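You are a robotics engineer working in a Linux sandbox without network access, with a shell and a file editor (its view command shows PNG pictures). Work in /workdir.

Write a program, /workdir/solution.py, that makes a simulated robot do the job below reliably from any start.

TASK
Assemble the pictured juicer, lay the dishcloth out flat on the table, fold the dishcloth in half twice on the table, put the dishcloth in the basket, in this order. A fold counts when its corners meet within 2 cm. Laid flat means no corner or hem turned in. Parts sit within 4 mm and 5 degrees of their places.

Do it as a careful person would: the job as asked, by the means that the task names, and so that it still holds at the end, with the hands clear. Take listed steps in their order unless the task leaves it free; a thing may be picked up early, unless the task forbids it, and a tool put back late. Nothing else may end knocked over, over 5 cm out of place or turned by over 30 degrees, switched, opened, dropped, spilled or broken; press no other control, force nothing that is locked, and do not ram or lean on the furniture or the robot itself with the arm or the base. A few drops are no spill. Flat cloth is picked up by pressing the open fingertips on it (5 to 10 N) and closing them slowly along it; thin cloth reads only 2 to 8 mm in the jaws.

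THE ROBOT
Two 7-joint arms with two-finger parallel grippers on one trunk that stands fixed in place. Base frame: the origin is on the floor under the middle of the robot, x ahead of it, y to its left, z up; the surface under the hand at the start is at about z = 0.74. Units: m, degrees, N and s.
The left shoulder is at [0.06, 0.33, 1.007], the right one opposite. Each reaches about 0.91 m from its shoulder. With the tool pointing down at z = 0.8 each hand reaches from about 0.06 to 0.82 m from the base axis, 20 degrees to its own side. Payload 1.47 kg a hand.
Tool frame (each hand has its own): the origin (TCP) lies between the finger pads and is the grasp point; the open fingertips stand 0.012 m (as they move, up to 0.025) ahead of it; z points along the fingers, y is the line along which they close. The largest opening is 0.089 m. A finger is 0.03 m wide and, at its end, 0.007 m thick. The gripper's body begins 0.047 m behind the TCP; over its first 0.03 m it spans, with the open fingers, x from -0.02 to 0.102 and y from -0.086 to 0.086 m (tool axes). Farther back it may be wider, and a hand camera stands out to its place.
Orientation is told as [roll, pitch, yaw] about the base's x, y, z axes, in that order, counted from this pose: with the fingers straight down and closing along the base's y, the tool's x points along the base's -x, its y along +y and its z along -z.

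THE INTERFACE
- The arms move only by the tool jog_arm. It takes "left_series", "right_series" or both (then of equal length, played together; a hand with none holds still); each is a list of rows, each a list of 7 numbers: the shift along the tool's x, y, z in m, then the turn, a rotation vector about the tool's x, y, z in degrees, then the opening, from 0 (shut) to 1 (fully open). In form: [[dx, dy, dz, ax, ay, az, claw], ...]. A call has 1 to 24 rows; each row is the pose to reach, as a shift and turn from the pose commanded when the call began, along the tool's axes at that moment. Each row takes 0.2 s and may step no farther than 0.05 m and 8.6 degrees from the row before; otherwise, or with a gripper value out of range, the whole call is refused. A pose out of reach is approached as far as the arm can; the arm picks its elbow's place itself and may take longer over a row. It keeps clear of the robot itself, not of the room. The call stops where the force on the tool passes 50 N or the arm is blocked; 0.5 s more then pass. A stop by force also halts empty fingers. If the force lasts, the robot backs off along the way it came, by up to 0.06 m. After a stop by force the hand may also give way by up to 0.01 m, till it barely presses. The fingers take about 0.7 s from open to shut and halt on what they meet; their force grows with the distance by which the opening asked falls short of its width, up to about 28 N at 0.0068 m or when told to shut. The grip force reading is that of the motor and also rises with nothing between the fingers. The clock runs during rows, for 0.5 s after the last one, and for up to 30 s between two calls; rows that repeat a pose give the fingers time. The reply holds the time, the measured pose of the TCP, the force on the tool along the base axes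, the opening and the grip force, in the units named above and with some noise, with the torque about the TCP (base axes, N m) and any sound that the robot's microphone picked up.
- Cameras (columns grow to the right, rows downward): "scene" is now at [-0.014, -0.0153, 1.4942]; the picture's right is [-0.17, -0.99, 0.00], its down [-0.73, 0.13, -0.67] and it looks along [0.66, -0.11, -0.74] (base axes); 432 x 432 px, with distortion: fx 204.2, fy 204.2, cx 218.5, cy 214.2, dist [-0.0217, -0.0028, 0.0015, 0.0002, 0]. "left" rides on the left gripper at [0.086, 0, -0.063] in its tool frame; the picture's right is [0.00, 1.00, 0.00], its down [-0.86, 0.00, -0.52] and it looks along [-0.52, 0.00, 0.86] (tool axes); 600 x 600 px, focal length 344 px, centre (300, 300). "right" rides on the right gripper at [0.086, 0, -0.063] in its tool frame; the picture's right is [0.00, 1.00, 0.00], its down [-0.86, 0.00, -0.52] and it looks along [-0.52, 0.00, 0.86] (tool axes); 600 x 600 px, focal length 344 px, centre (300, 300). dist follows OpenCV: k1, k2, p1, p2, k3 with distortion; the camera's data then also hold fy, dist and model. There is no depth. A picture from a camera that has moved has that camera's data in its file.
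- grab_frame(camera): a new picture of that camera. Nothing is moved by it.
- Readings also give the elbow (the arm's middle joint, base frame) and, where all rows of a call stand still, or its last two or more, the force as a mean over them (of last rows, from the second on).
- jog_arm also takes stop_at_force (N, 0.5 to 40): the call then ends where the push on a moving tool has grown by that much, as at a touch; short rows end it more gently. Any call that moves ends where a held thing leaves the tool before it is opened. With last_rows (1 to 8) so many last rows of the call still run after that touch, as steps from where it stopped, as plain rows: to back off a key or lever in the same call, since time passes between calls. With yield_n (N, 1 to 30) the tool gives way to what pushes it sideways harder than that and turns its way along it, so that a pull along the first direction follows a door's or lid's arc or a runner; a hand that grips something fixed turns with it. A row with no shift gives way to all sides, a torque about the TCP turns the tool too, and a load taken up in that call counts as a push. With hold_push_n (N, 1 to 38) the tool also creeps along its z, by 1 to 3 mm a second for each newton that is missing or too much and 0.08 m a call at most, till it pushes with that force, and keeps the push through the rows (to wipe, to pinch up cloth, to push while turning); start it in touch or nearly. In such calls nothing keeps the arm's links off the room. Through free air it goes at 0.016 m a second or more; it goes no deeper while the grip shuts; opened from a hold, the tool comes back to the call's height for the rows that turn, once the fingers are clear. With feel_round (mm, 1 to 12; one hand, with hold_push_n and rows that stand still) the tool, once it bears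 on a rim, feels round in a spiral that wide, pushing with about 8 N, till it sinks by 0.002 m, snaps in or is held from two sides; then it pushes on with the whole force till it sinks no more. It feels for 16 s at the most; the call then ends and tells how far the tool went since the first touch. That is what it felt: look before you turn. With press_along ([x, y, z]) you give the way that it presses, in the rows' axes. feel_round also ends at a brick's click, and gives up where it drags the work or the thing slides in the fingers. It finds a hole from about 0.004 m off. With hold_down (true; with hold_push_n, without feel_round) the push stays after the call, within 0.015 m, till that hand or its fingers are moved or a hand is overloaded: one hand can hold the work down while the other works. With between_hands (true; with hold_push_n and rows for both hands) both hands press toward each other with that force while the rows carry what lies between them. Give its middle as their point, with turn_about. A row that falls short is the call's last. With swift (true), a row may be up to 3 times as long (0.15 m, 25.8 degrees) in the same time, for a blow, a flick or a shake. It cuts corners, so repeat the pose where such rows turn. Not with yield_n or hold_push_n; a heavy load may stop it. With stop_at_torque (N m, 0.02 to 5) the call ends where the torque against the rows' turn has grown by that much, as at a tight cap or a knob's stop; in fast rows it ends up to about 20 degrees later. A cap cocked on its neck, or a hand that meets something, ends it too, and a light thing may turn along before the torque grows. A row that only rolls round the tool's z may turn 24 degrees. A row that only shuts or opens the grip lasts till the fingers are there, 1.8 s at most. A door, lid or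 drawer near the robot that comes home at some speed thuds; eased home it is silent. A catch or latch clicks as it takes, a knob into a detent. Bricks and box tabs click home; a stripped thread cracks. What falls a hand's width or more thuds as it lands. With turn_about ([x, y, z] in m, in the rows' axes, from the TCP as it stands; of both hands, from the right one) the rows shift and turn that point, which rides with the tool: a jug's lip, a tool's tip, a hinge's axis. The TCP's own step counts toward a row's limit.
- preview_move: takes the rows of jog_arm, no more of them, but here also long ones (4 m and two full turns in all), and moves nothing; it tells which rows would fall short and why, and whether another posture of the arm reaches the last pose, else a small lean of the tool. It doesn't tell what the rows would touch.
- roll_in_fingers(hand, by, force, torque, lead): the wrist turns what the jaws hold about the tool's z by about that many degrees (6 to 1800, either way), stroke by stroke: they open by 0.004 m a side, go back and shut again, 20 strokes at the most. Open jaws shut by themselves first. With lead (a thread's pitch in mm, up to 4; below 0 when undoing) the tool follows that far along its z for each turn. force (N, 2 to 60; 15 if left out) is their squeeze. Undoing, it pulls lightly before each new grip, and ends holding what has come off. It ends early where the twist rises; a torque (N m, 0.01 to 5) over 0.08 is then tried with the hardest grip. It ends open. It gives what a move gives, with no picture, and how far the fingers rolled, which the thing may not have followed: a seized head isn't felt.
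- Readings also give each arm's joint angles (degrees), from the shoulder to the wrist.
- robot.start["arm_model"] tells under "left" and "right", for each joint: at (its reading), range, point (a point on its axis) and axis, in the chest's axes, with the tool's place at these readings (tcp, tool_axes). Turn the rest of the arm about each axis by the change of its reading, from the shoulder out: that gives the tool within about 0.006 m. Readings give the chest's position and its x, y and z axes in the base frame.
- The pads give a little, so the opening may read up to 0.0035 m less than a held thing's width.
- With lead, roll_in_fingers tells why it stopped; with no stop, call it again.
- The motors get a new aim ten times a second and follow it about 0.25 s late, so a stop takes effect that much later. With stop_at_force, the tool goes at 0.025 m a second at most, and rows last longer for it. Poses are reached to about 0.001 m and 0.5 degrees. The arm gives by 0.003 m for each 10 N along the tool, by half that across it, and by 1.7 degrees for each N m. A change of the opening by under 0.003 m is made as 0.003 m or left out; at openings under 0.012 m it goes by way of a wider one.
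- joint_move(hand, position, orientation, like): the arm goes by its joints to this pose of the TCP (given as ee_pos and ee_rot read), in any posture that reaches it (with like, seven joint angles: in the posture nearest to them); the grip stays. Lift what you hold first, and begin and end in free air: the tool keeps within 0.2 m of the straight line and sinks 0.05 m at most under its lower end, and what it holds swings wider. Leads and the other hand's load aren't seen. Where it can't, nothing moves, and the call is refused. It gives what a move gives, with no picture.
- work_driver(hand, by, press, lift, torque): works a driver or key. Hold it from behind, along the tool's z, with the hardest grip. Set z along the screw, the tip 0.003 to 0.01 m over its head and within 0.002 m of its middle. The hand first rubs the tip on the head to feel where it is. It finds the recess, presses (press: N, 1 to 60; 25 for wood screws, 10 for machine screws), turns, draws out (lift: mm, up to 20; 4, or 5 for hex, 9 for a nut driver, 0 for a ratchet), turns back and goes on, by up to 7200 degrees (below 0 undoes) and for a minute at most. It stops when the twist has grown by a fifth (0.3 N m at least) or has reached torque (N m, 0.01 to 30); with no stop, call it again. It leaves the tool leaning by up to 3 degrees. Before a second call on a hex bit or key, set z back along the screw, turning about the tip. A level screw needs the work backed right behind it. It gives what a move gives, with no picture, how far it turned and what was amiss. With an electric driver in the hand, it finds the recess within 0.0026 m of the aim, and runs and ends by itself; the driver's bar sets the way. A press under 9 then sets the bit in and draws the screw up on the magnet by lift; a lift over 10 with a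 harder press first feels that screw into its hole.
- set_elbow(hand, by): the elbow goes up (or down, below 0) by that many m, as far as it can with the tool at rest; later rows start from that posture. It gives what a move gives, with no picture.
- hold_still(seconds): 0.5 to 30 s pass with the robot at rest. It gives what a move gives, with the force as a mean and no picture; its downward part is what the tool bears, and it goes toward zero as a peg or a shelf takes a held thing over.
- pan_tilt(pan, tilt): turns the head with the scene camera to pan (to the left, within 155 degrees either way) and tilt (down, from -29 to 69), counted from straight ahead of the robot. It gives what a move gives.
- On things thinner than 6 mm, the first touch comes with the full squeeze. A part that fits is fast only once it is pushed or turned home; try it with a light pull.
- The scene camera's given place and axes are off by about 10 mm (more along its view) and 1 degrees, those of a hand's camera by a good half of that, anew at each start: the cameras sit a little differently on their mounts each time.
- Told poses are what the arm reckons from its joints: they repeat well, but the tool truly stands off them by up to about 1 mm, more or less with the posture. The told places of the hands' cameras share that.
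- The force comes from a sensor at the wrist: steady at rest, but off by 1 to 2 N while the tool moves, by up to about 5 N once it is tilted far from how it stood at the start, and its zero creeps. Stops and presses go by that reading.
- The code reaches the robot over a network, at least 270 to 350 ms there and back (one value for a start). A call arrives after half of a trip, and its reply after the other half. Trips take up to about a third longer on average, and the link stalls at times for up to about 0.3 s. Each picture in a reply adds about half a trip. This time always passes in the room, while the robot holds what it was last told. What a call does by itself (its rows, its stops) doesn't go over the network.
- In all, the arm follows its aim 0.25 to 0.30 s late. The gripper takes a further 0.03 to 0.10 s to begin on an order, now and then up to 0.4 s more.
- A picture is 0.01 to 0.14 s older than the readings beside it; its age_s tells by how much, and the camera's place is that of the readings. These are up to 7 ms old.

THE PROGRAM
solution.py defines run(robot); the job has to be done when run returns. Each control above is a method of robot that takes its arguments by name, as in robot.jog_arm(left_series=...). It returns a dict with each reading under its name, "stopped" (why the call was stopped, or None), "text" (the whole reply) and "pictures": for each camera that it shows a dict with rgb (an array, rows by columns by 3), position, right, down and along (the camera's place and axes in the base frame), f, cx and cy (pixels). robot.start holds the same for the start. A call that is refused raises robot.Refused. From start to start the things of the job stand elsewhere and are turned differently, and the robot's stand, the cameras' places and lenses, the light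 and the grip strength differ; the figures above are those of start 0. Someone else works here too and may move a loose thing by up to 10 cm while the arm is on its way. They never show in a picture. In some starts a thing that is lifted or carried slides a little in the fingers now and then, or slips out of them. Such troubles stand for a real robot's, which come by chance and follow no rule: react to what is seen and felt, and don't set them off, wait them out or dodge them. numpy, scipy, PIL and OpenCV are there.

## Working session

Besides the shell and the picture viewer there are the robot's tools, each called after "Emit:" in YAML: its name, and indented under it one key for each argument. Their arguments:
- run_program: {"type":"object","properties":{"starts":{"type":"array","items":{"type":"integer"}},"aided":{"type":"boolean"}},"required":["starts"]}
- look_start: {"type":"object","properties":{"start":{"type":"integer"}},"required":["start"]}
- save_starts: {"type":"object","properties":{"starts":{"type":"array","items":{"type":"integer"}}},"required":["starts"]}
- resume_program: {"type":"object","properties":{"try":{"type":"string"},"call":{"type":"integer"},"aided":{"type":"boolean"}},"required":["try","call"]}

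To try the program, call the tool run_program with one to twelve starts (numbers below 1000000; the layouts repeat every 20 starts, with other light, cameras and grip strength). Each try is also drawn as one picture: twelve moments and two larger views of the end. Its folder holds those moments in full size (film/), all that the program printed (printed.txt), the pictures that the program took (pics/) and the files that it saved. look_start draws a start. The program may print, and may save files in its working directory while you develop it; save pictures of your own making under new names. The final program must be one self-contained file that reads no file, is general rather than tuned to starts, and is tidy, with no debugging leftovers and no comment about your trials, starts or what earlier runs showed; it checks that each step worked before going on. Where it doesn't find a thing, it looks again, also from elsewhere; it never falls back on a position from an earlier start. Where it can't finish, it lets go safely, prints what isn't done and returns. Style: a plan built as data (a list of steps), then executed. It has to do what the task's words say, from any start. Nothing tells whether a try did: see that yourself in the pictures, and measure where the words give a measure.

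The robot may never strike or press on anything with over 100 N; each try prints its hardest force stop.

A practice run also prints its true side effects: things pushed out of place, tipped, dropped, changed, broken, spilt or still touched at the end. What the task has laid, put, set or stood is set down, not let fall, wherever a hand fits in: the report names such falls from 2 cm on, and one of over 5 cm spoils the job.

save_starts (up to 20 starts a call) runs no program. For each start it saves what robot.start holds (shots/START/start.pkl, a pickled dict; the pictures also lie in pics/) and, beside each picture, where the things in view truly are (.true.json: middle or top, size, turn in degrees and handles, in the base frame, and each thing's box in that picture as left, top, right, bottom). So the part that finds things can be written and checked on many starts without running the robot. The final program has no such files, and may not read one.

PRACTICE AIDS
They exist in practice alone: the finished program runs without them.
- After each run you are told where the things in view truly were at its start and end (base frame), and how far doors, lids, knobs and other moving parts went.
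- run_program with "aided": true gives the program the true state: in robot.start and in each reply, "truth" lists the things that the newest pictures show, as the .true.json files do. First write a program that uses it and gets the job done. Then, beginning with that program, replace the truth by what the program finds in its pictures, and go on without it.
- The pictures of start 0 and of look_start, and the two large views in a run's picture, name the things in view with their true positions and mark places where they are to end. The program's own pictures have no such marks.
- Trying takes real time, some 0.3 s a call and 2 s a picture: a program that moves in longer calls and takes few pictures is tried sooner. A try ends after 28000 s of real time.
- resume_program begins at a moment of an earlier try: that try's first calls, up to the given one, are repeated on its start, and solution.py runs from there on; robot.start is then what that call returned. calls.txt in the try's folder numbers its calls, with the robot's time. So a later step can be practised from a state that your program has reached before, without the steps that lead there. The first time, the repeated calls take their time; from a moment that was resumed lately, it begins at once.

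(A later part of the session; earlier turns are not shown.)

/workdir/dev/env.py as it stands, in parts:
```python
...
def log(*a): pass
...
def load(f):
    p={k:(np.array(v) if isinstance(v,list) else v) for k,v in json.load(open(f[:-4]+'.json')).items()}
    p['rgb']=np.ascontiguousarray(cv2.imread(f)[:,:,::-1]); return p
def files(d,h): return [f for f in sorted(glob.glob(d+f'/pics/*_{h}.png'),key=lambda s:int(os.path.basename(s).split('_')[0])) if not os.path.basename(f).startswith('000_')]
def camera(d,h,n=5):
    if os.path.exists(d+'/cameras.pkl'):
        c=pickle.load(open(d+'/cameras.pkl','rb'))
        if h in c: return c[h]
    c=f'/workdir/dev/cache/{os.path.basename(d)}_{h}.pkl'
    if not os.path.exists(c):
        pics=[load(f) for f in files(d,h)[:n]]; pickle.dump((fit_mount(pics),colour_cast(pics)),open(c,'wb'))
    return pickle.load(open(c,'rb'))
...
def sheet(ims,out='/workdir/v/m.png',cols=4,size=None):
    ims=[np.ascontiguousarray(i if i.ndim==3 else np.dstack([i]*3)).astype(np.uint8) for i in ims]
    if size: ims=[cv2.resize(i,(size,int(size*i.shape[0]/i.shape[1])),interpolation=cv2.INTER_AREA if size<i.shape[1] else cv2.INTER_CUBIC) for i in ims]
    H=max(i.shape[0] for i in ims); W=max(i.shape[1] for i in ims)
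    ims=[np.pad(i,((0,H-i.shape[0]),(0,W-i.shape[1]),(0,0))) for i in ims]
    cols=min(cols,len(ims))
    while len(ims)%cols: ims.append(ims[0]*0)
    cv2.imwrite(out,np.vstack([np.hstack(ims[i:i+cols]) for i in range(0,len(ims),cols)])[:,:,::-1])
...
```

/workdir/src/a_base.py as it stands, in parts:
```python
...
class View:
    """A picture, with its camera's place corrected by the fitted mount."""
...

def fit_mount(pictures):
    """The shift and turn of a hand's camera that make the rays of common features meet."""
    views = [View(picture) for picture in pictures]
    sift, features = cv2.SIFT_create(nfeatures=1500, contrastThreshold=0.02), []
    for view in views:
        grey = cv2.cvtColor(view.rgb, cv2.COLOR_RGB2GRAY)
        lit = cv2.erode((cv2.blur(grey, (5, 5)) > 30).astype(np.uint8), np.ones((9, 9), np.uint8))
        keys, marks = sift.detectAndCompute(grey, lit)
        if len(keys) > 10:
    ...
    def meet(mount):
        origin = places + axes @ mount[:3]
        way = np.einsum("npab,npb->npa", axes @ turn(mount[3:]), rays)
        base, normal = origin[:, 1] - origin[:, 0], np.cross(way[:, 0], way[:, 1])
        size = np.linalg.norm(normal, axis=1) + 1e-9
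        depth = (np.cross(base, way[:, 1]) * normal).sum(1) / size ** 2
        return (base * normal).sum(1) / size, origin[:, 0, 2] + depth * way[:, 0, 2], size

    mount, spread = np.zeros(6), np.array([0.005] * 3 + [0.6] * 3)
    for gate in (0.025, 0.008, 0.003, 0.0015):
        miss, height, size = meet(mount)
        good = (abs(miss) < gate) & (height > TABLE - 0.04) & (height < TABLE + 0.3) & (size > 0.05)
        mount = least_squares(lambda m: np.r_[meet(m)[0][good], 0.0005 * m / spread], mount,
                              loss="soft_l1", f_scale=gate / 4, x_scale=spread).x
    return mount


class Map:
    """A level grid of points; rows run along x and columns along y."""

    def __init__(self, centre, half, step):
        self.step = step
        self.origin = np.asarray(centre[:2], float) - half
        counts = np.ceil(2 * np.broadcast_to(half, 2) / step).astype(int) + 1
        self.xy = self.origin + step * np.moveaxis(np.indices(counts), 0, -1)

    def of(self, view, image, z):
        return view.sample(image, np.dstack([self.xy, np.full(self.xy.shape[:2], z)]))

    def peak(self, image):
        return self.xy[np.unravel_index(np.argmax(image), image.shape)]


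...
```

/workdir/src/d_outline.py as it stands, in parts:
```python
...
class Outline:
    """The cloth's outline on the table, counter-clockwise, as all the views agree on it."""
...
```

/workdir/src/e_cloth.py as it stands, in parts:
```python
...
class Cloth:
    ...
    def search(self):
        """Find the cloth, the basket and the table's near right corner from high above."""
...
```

View /workdir/v/m.png

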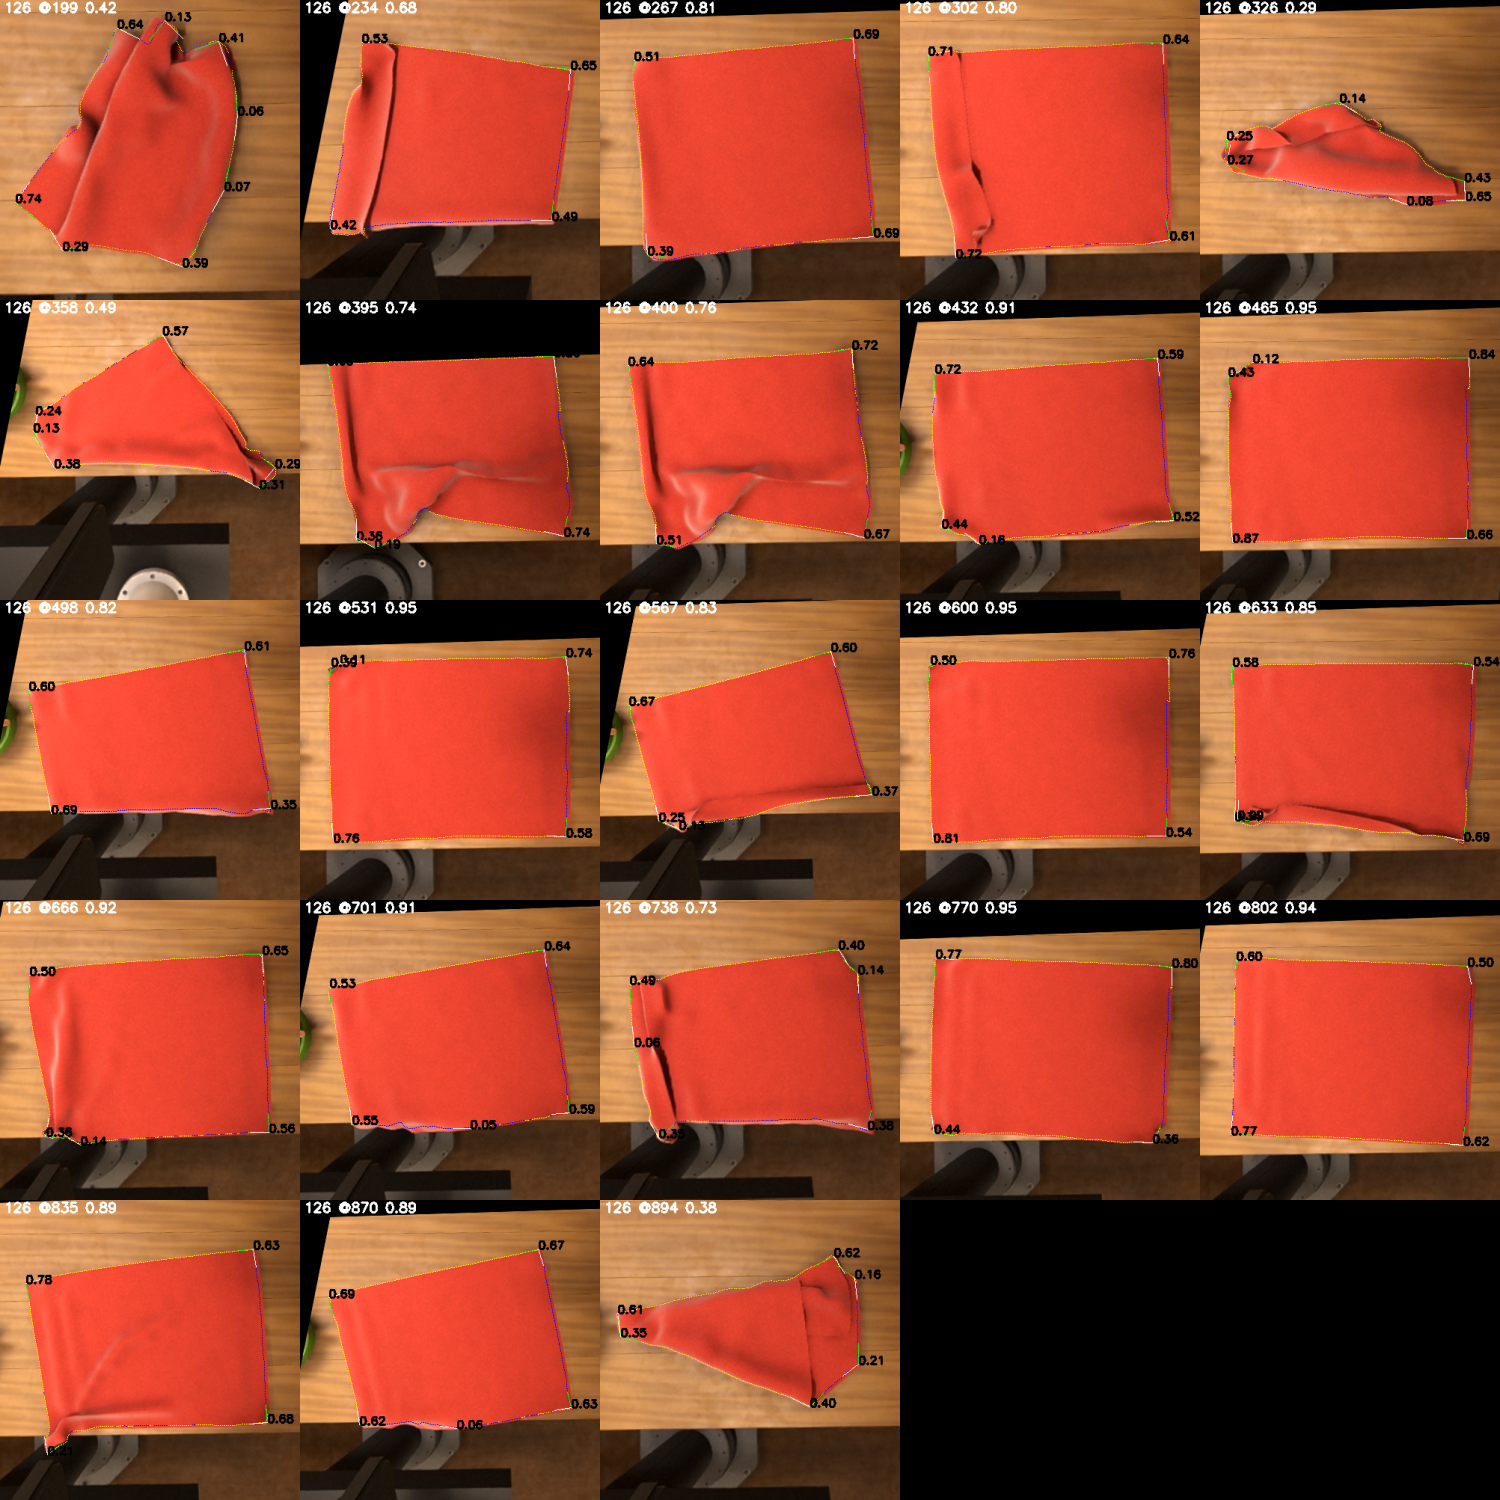

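```bash
cd /workdir; awk '/^STEP lay the/{f=1} f' runs/059_start126/log.txt | grep -E '^(look|frame|far|pinched|stretched|laid|released)' | sed -E 's/\[\(.*\)\] //; s/.CLOTH., //; s/ 0\./ ./g; s/\[0\./[./g; s/-0\./-./g' | uniq | cut -c1-170 | awk '/area .11/{f=1} f' | head -42; python3 - <<'EOF'
import pickle,glob,numpy as np
np.set_printoptions(precision=2,suppress=True)
for d in sorted(glob.glob('/workdir/runs/059*')):
    c=pickle.load(open(d+'/cameras.pkl','rb')); print(d[-3:],[ (h,c[h][0][:3]*1000,c[h][0][3:]) for h in ['right']])
EOF
```

```text
look ('OUT area .1106 whole 1 askew 1', [(0.307, -.566, .63), (0.599, -.57, .83), (0.59, -.218, .11), (0.568, -.18, .44), (0.3, -.187, .85)], ([[.299, -.188, .748], [.302
frame [-.0136 -.0051 -.0097 -.0059] [.0028 .0012 .0019 .0178] .0142
far None (([ .5824, -.2091]), ([ .5966, -.5273]), (0.528402853502065), True)
pinched ([[.302, -.191, .749], [.309, -.581, .744], [.596, -.557, .747], [.574, -.209, .763]], .96, .764)
pinched ([[.312, -.184, .749], [.306, -.576, .745], [.596, -.557, .747], [.548, -.222, .757]], .9, .769)
stretched .27710451976400974 2.333825060448997 ([[.449, -.089, .889], [.491, -.465, .873], [.496, -.482, 1.118], [.462, -.126, 1.146]], .11, 1.149)
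laid ([[.549, -.145, .741], [.597, -.531, .743], [.372, -.549, .763], [.336, -.211, .769]], .85, .769)
released ([[.499, -.133, .741], [.566, -.518, .743], [.274, -.564, .744], [.287, -.192, .684]], .92, .747)
look ('OUT area .0952 whole 1 askew 10', [(0.289, -.557, .35), (0.567, -.51, .62), (0.497, -.134, .6), (0.281, -.172, .68)], ([[.499, -.133, .741], [.566, -.518, .743], [
frame [-.0089 -.0093 -.013  -.0801] [.0003 .0021 .0012 .0048] .0065
far None (([ .5069, -.1866]), ([ .5575, -.4573]), (0.5539330348587855), True)
pinched ([[.499, -.134, .741], [.556, -.505, .748], [.283, -.57, .748], [.292, -.194, .687]], .88, .766)
pinched ([[.488, -.146, .741], [.556, -.505, .749], [.281, -.569, .748], [.291, -.192, .688]], .84, .766)
stretched .261098568843633 1.5087998647200938 ([[.458, -.105, 1.12], [.528, -.474, 1.139], [.479, -.473, .867], [.488, -.149, .881]], .11, 1.15)
laid ([[.356, -.191, .746], [.371, -.559, .749], [.598, -.572, .741], [.575, -.187, .758]], .91, .766)
released ([[.297, -.186, .746], [.301, -.574, .743], [.598, -.572, .741], [.576, -.187, .758]], 1.0, .758)
look ('OUT area .1112 whole 1 askew 1', [(0.307, -.562, .57), (0.598, -.563, .75), (0.588, -.197, .1), (0.582, -.181, .39), (0.3, -.185, .78)], ([[.297, -.186, .746], [.3
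frame [-.0163 -.0072 -.0053 -.0017] [.0024 .0003 .005  .0138] .0098
far None (([ .5891, -.2109]), ([ .5969, -.5334]), (0.5892841654738026), True)
pinched ([[.298, -.188, .746], [.308, -.578, .742], [.571, -.573, .751], [.58, -.189, .757]], .96, .766)
pinched ([[.305, -.183, .746], [.306, -.575, .743], [.571, -.573, .751], [.55, -.21, .769]], .9, .771)
stretched .3001411166309929 2.3901731717757717 ([[.457, -.084, .903], [.462, -.467, .871], [.482, -.493, 1.131], [.464, -.121, 1.155]], .14, 1.155)
laid ([[.55, -.151, .741], [.597, -.541, .742], [.346, -.575, .751], [.335, -.208, .776]], .85, .776)
released ([[.49, -.123, .741], [.588, -.504, .742], [.341, -.57, .75], [.26, -.227, .725]], .87, .758)
released ([[.49, -.123, .741], [.588, -.504, .742], [.341, -.57, .75], [.262, -.227, .725]], .87, .758)
look ('OUT area .0971 whole 1 askew 15', [(0.326, -.569, .38), (0.589, -.494, .64), (0.489, -.123, .67), (0.275, -.178, .26), (0.261, -.215, .13)], ([[.49, -.123, .741], 
frame [-.0109 -.0301 -.0103 -.0539] [.0152 .0059 .0004 .0038] .0115
far None (([ .5029, -.1762]), ([ .5731, -.4429]), (0.5485197274179365), True)
pinched ([[.493, -.125, .741], [.579, -.494, .746], [.335, -.572, .757], [.263, -.231, .728]], .83, .764)
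pinched ([[.476, -.136, .744], [.579, -.494, .745], [.321, -.573, .759], [.265, -.231, .732]], .8, .764)
stretched .26175253208277505 1.9604122447848966 ([[.435, -.107, 1.118], [.535, -.476, 1.137], [.496, -.469, .865], [.478, -.144, .88]], .12, 1.151)
laid ([[.346, -.186, .746], [.367, -.564, .753], [.598, -.575, .741], [.582, -.187, .755]], .91, .766)
released ([[.298, -.186, .746], [.301, -.574, .742], [.598, -.575, .741], [.582, -.187, .755]], 1.0, .755)
look ('OUT area .1109 whole 1 askew 1', [(0.308, -.563, .53), (0.598, -.567, .76), (0.587, -.181, .48), (0.3, -.185, .79)], ([[.298, -.186, .746], [.301, -.574, .742], [.
frame [-.0159 -.0066 -.0064 -.0042] [.0022 .0014 .003  .0081] .0056
far None (([ .5897, -.2113]), ([ .5977, -.5363]), (0.5745605208568615), True)
pinched ([[.3, -.189, .746], [.309, -.578, .741], [.577, -.543, .759], [.587, -.193, .754]], .96, .77)
pinched ([[.307, -.184, .746], [.305, -.575, .742], [.577, -.543, .759], [.562, -.194, .746]], .9, .77)
stretched .30087404161044184 2.1939878317935917 ([[.462, -.099, .872], [.451, -.48, .871], [.485, -.461, 1.148], [.474, -.12, 1.105]], .1, 1.148)
laid ([[.59, -.177, .741], [.591, -.572, .741], [.348, -.545, .769], [.358, -.207, .753]], .86, .769)
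released ([[.588, -.18, .741], [.587, -.575, .741], [.296, -.542, .741], [.363, -.207, .747]], .9, .761)
look ('OUT area .0993 whole 1 askew -2', [(0.306, -.548, .64), (0.589, -.563, .6), (0.586, -.178, .6), (0.339, -.181, .33)], ([[.588, -.18, .741], [.587, -.575, .741], [.
121 [('right', array([-1.49,  1.89,  0.49]), array([-0.3 , -0.3 , -0.54]))]
123 [('right', array([-1.32, -3.18, -4.96]), array([-0.36, -0.49,  0.03]))]
124 [('right', array([-2.86, -9.66, -2.93]), array([-0.04,  0.14, -0.12]))]
126 [('right', array([-0.4 , -1.82,  4.06]), array([-0.26,  0.99, -1.41]))]
130 [('right', array([-0.07,  1.4 ,  6.91]), array([-0.03, -0.09,  0.46]))]
132 [('right', array([ 3.62, -2.92, -1.27]), array([-0.14, -0.09, -0.24]))]
133 [('right', array([2.41, 3.98, 4.03]), array([ 0.55, -0.05,  0.18]))]
134 [('right', array([  2.28,  -5.22, -14.67]), array([ 0.45, -0.4 , -0.17]))]
135 [('right', array([ 2.32, -0.01,  0.1 ]), array([-0.79, -0.45,  0.43]))]
136 [('right', array([ 5.69, -1.17, -7.1 ]), array([ 0.62, -0.29,  0.  ]))]
137 [('right', array([-2.99,  0.3 ,  4.84]), array([-0.11,  0.43, -0.01]))]
138 [('right', array([-4.4 , -0.59,  2.48]), array([-0.3 , -0.38, -0.08]))]
```

```bash
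cd /workdir; cat dev/env.py | head -40; cat > dev/t_cal.py <<'EOF'
exec(open('/workdir/dev/env.py').read())
import re,ast
def flat_looks(d):
    F=files(d,'right'); L=open(d+'/log.txt').read().split('\n'); off=len(F)-sum('pic right' in l for l in L); k=0; out=[]
    for l in L:
        if 'pic right' in l: k+=1
        m=l.startswith('look') and re.search(r"'CLOTH', (\[\[.*?\]\]), ([\d.]+), ([\d.]+)",l)
        if m and float(m[2])>=.97: out.append(([F[k-2+off],F[k-1+off]],np.array(ast.literal_eval(m[1]))))
    return F[off:],out
def errors(looks,cam):
    E=[]
    for fs,T in looks[-1:]:
        O=Outline([View(load(f),*cam) for f in fs],T.mean(0)[:2])
        for c in O.frame:
            t=T[np.argmin(np.linalg.norm(T[:,:2]-c,axis=1))]
            E.append((c-t[:2])*1000 if t[2]<.747 else (np.nan,np.nan))
        return np.round(np.array(E).ravel()),round(O.openness,3),round(1000*O.raised.mean(),1)
if __name__=='__main__':
  for run in sys.argv[1:]:
    for d in sorted(glob.glob(f'/workdir/runs/{int(run):03d}_start*')):
        F,looks=flat_looks(d)
        if looks: print(d[-12:],*errors(looks,camera(d,'right')))
EOF
python3 dev/t_cal.py 55 56 59
```

```text
import glob, json, os, pickle, sys, time
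for _f in sorted(glob.glob('/workdir/src/*.py')): exec(compile(open(_f).read(),_f,'exec'))
def log(*a): pass
class SPY:
    foot=staticmethod(lambda p:None)
np.set_printoptions(precision=4,suppress=True,linewidth=170)
def load(f):
    p={k:(np.array(v) if isinstance(v,list) else v) for k,v in json.load(open(f[:-4]+'.json')).items()}
    p['rgb']=np.ascontiguousarray(cv2.imread(f)[:,:,::-1]); return p
def files(d,h): return [f for f in sorted(glob.glob(d+f'/pics/*_{h}.png'),key=lambda s:int(os.path.basename(s).split('_')[0])) if not os.path.basename(f).startswith('000_')]
def camera(d,h,n=5):
    if os.path.exists(d+'/cameras.pkl'):
        c=pickle.load(open(d+'/cameras.pkl','rb'))
        if h in c: return c[h]
    c=f'/workdir/dev/cache/{os.path.basename(d)}_{h}.pkl'
    if not os.path.exists(c):
        pics=[load(f) for f in files(d,h)[:n]]; pickle.dump((fit_mount(pics),colour_cast(pics)),open(c,'wb'))
    return pickle.load(open(c,'rb'))
def views(d,h):
    c=camera(d,h); return [View(load(f),*c) for f in files(d,h)]
def sheet(ims,out='/workdir/v/m.png',cols=4,size=None):
    ims=[np.ascontiguousarray(i if i.ndim==3 else np.dstack([i]*3)).astype(np.uint8) for i in ims]
    if size: ims=[cv2.resize(i,(size,int(size*i.shape[0]/i.shape[1])),interpolation=cv2.INTER_AREA if size<i.shape[1] else cv2.INTER_CUBIC) for i in ims]
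    H=max(i.shape[0] for i in ims); W=max(i.shape[1] for i in ims)
    ims=[np.pad(i,((0,H-i.shape[0]),(0,W-i.shape[1]),(0,0))) for i in ims]
    cols=min(cols,len(ims))
    while len(ims)%cols: ims.append(ims[0]*0)
    cv2.imwrite(out,np.vstack([np.hstack(ims[i:i+cols]) for i in range(0,len(ims),cols)])[:,:,::-1])
NAMES={'stand':'juicer stand','cup':'juice cup','strainer':'pip strainer','sieve':'pulp sieve','lime':'lime cone','lemon':'lemon cone','dome':'dust dome','grip':'dome grip'}
def true_foot(t):
    c=np.array([*t['centre'][:2],t['foot_top_z'][0]])
    if t['name']=='juice cup': c[:2]-=0.018*toward(t['yaw'])
    return c

def truth0(d):
    T={}
    for n,tr,*_ in pickle.load(open(d+'/truth.pkl','rb')):
        for t in tr: T.setdefault(t['name'],t)
    return T
KEY={p:NAMES[p.name.split()[0]] for p in PARTS}
/055_start81 [nan nan  4. -2.  2.  2.  1.  1.] 1.0 1.4
/055_start82 [-2.  3.  0. -2.  1. -2. nan nan] 1.003 1.8
/055_start88 [ 0.  1. nan nan nan nan nan nan] 1.01 1.6
/055_start91 [ 2.  0.  1.  0.  0.  4. -1.  2.] 0.99 1.7
/055_start93 [nan nan  5. -0. -1.  3. -2.  1.] 0.997 1.2
/055_start94 [-0.  3. -0.  0.  1. -1.  2.  1.] 1.001 1.5
/055_start95 [nan nan  3.  0.  2.  2. nan nan] 1.0 1.6
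/055_start96 [nan nan -2.  0. -2. -1. nan nan] 1.0 2.2
/055_start99 [-0. -0. -6. -4. -2. -5. nan nan] 0.988 1.9
056_start100 [ 0.  1. -0. -3.  1. -2. nan nan] 1.0 1.4
056_start102 [ 2.  1.  1. -3.  0. -4.  3. -0.] 1.011 1.7
056_start105 [0. 2. 1. 1. 1. 0. 2. 2.] 1.0 1.6
056_start107 [-2.  6. -1.  1. -1.  0.  0.  3.] 0.998 1.5
056_start109 [-1.  3. -1.  3. -2.  2. nan nan] 1.003 1.6
056_start111 [nan nan  4.  2.  1. -1. nan nan] 0.995 1.6
056_start112 [nan nan  3.  2.  1.  3. nan nan] 0.988 1.7
056_start114 [ 2. -3.  3. -3.  3. -2.  0. -1.] 0.988 1.4
056_start119 [nan nan  2.  2. -0.  2. -1. -3.] 0.983 1.5
059_start121 [ 1.  4.  1.  1. -1.  1.  5.  1.] 1.001 1.5
059_start123 [ 0.  0.  1. -2.  4. -4. nan nan] 1.007 1.3
059_start124 [ 2. -0.  4.  0.  1.  3. nan nan] 0.983 1.9
059_start126 [16.  3. nan nan  1.  8. -0.  1.] 0.891 4.3
059_start130 [-0. -1. nan nan -1. -1. -0. -2.] 0.989 1.5
059_start132 [nan nan  4. -3.  6. -2.  2.  0.] 1.008 2.2
059_start133 [-1. -0. -1.  0.  1.  2. -3.  1.] 0.996 1.5
059_start134 [ 2.  3.  2. -2.  1.  1. nan nan] 0.993 1.9
059_start136 [ 2. -1. nan nan -2. -1.  3. -1.] 0.996 1.5
059_start137 [-3. -1. -3.  1.  2.  3. nan nan] 0.992 2.2
059_start138 [-2.  2. -0. -4. -1. -1. nan nan] 1.0 1.4
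```

```bash
cd /workdir; cat > /tmp/t2.py <<'EOF'
import sys; sys.argv=['x']
exec(open('/workdir/dev/t_cal.py').read().split("if __name__")[0])
src=open('/workdir/src/a_base.py').read(); i=src.index('def fit_mount'); j=src.index('class Map')
exec(src[i:j].replace('''    return mount
''','''        print('   gate',gate,good.sum(),len(good),np.round(mount*[1e3,1e3,1e3,1,1,1],2),np.round(1e3*np.median(abs(meet(mount)[0][good])),2))
    return mount
'''))
for d in ['/workdir/runs/059_start126','/workdir/runs/059_start132','/workdir/runs/056_start106']:
    F,looks=flat_looks(d); print(d); cam=camera(d,'right')
    for n in (6,10):
        m=fit_mount([load(f) for f in F[:n]]); 
        if looks: print(n,errors(looks[:3],(m,cam[1])))
ims=[load(f)['rgb'] for f in flat_looks('/workdir/runs/059_start126')[0][:10]]
sheet(ims,cols=5,size=300)
EOF
python3 /tmp/t2.py
```

```text
/workdir/runs/059_start126
   gate 0.025 467 805 [-1.6   1.38  7.78  0.04  1.04 -0.85] 1.18
   gate 0.008 415 805 [-0.14 -0.45  6.04 -0.14  0.94 -1.18] 0.75
   gate 0.003 360 805 [-0.29 -1.21  4.67 -0.21  0.97 -1.24] 0.55
   gate 0.0015 301 805 [-0.4  -1.82  4.06 -0.26  0.99 -1.41] 0.35
6 (array([ 1.,  2., 10., 10.,  0.,  8., nan, nan]), np.float64(0.953), np.float64(3.0))
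   gate 0.025 810 1825 [-1.51  1.17 -0.09  0.02  1.04 -0.52] 1.28
   gate 0.008 724 1825 [-0.11 -0.42 -0.8  -0.16  0.92 -0.6 ] 0.95
   gate 0.003 619 1825 [ 0.63 -0.18 -1.41 -0.16  0.82 -0.56] 0.73
   gate 0.0015 466 1825 [ 0.86  0.09 -1.62 -0.14  0.79 -0.61] 0.44
10 (array([ 2.,  6.,  4.,  4.,  1.,  1., nan, nan]), np.float64(0.987), np.float64(1.9))
/workdir/runs/059_start132
   gate 0.025 756 1151 [ 3.08 -0.38  2.67  0.08 -0.1   0.08] 0.73
   gate 0.008 674 1151 [ 3.13 -2.28 -0.24 -0.07 -0.05 -0.11] 0.55
   gate 0.003 612 1151 [ 3.38 -2.6  -1.08 -0.1  -0.07 -0.18] 0.48
   gate 0.0015 528 1151 [ 3.62 -2.92 -1.27 -0.14 -0.09 -0.24] 0.38
6 (array([nan, nan,  4., -3.,  6., -2.,  2.,  0.]), np.float64(1.008), np.float64(2.2))
   gate 0.025 1007 2241 [ 2.42 -0.21  2.55  0.11 -0.01  0.09] 0.91
   gate 0.008 871 2241 [ 2.85 -1.78  1.79 -0.04 -0.03  0.04] 0.7
   gate 0.003 773 2241 [ 2.9  -2.18  1.05 -0.08 -0.04  0.08] 0.56
   gate 0.0015 650 2241 [ 2.6  -2.53  0.72 -0.12  0.    0.08] 0.43
10 (array([nan, nan,  3., -2.,  4., -2.,  3., -1.]), np.float64(1.003), np.float64(1.7))
/workdir/runs/056_start106
   gate 0.025 334 628 [-0.31  7.    2.93  0.56 -0.25  0.04] 1.15
   gate 0.008 292 628 [-1.6   4.61 -0.64  0.37 -0.07 -0.17] 0.6
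   gate 0.003 255 628 [-1.65  4.24 -3.2   0.35 -0.05 -0.3 ] 0.42
   gate 0.0015 223 628 [-1.74  4.26 -3.84  0.36 -0.03 -0.37] 0.31
   gate 0.025 512 1349 [-0.12  6.97  3.88  0.57 -0.25 -0.44] 1.57
   gate 0.008 436 1349 [-1.19  5.02 -2.37  0.42 -0.09 -0.52] 0.71
   gate 0.003 369 1349 [-1.47  4.15 -3.83  0.35 -0.06 -0.51] 0.5
   gate 0.0015 307 1349 [-1.68  4.1  -3.84  0.35 -0.03 -0.46] 0.35
```

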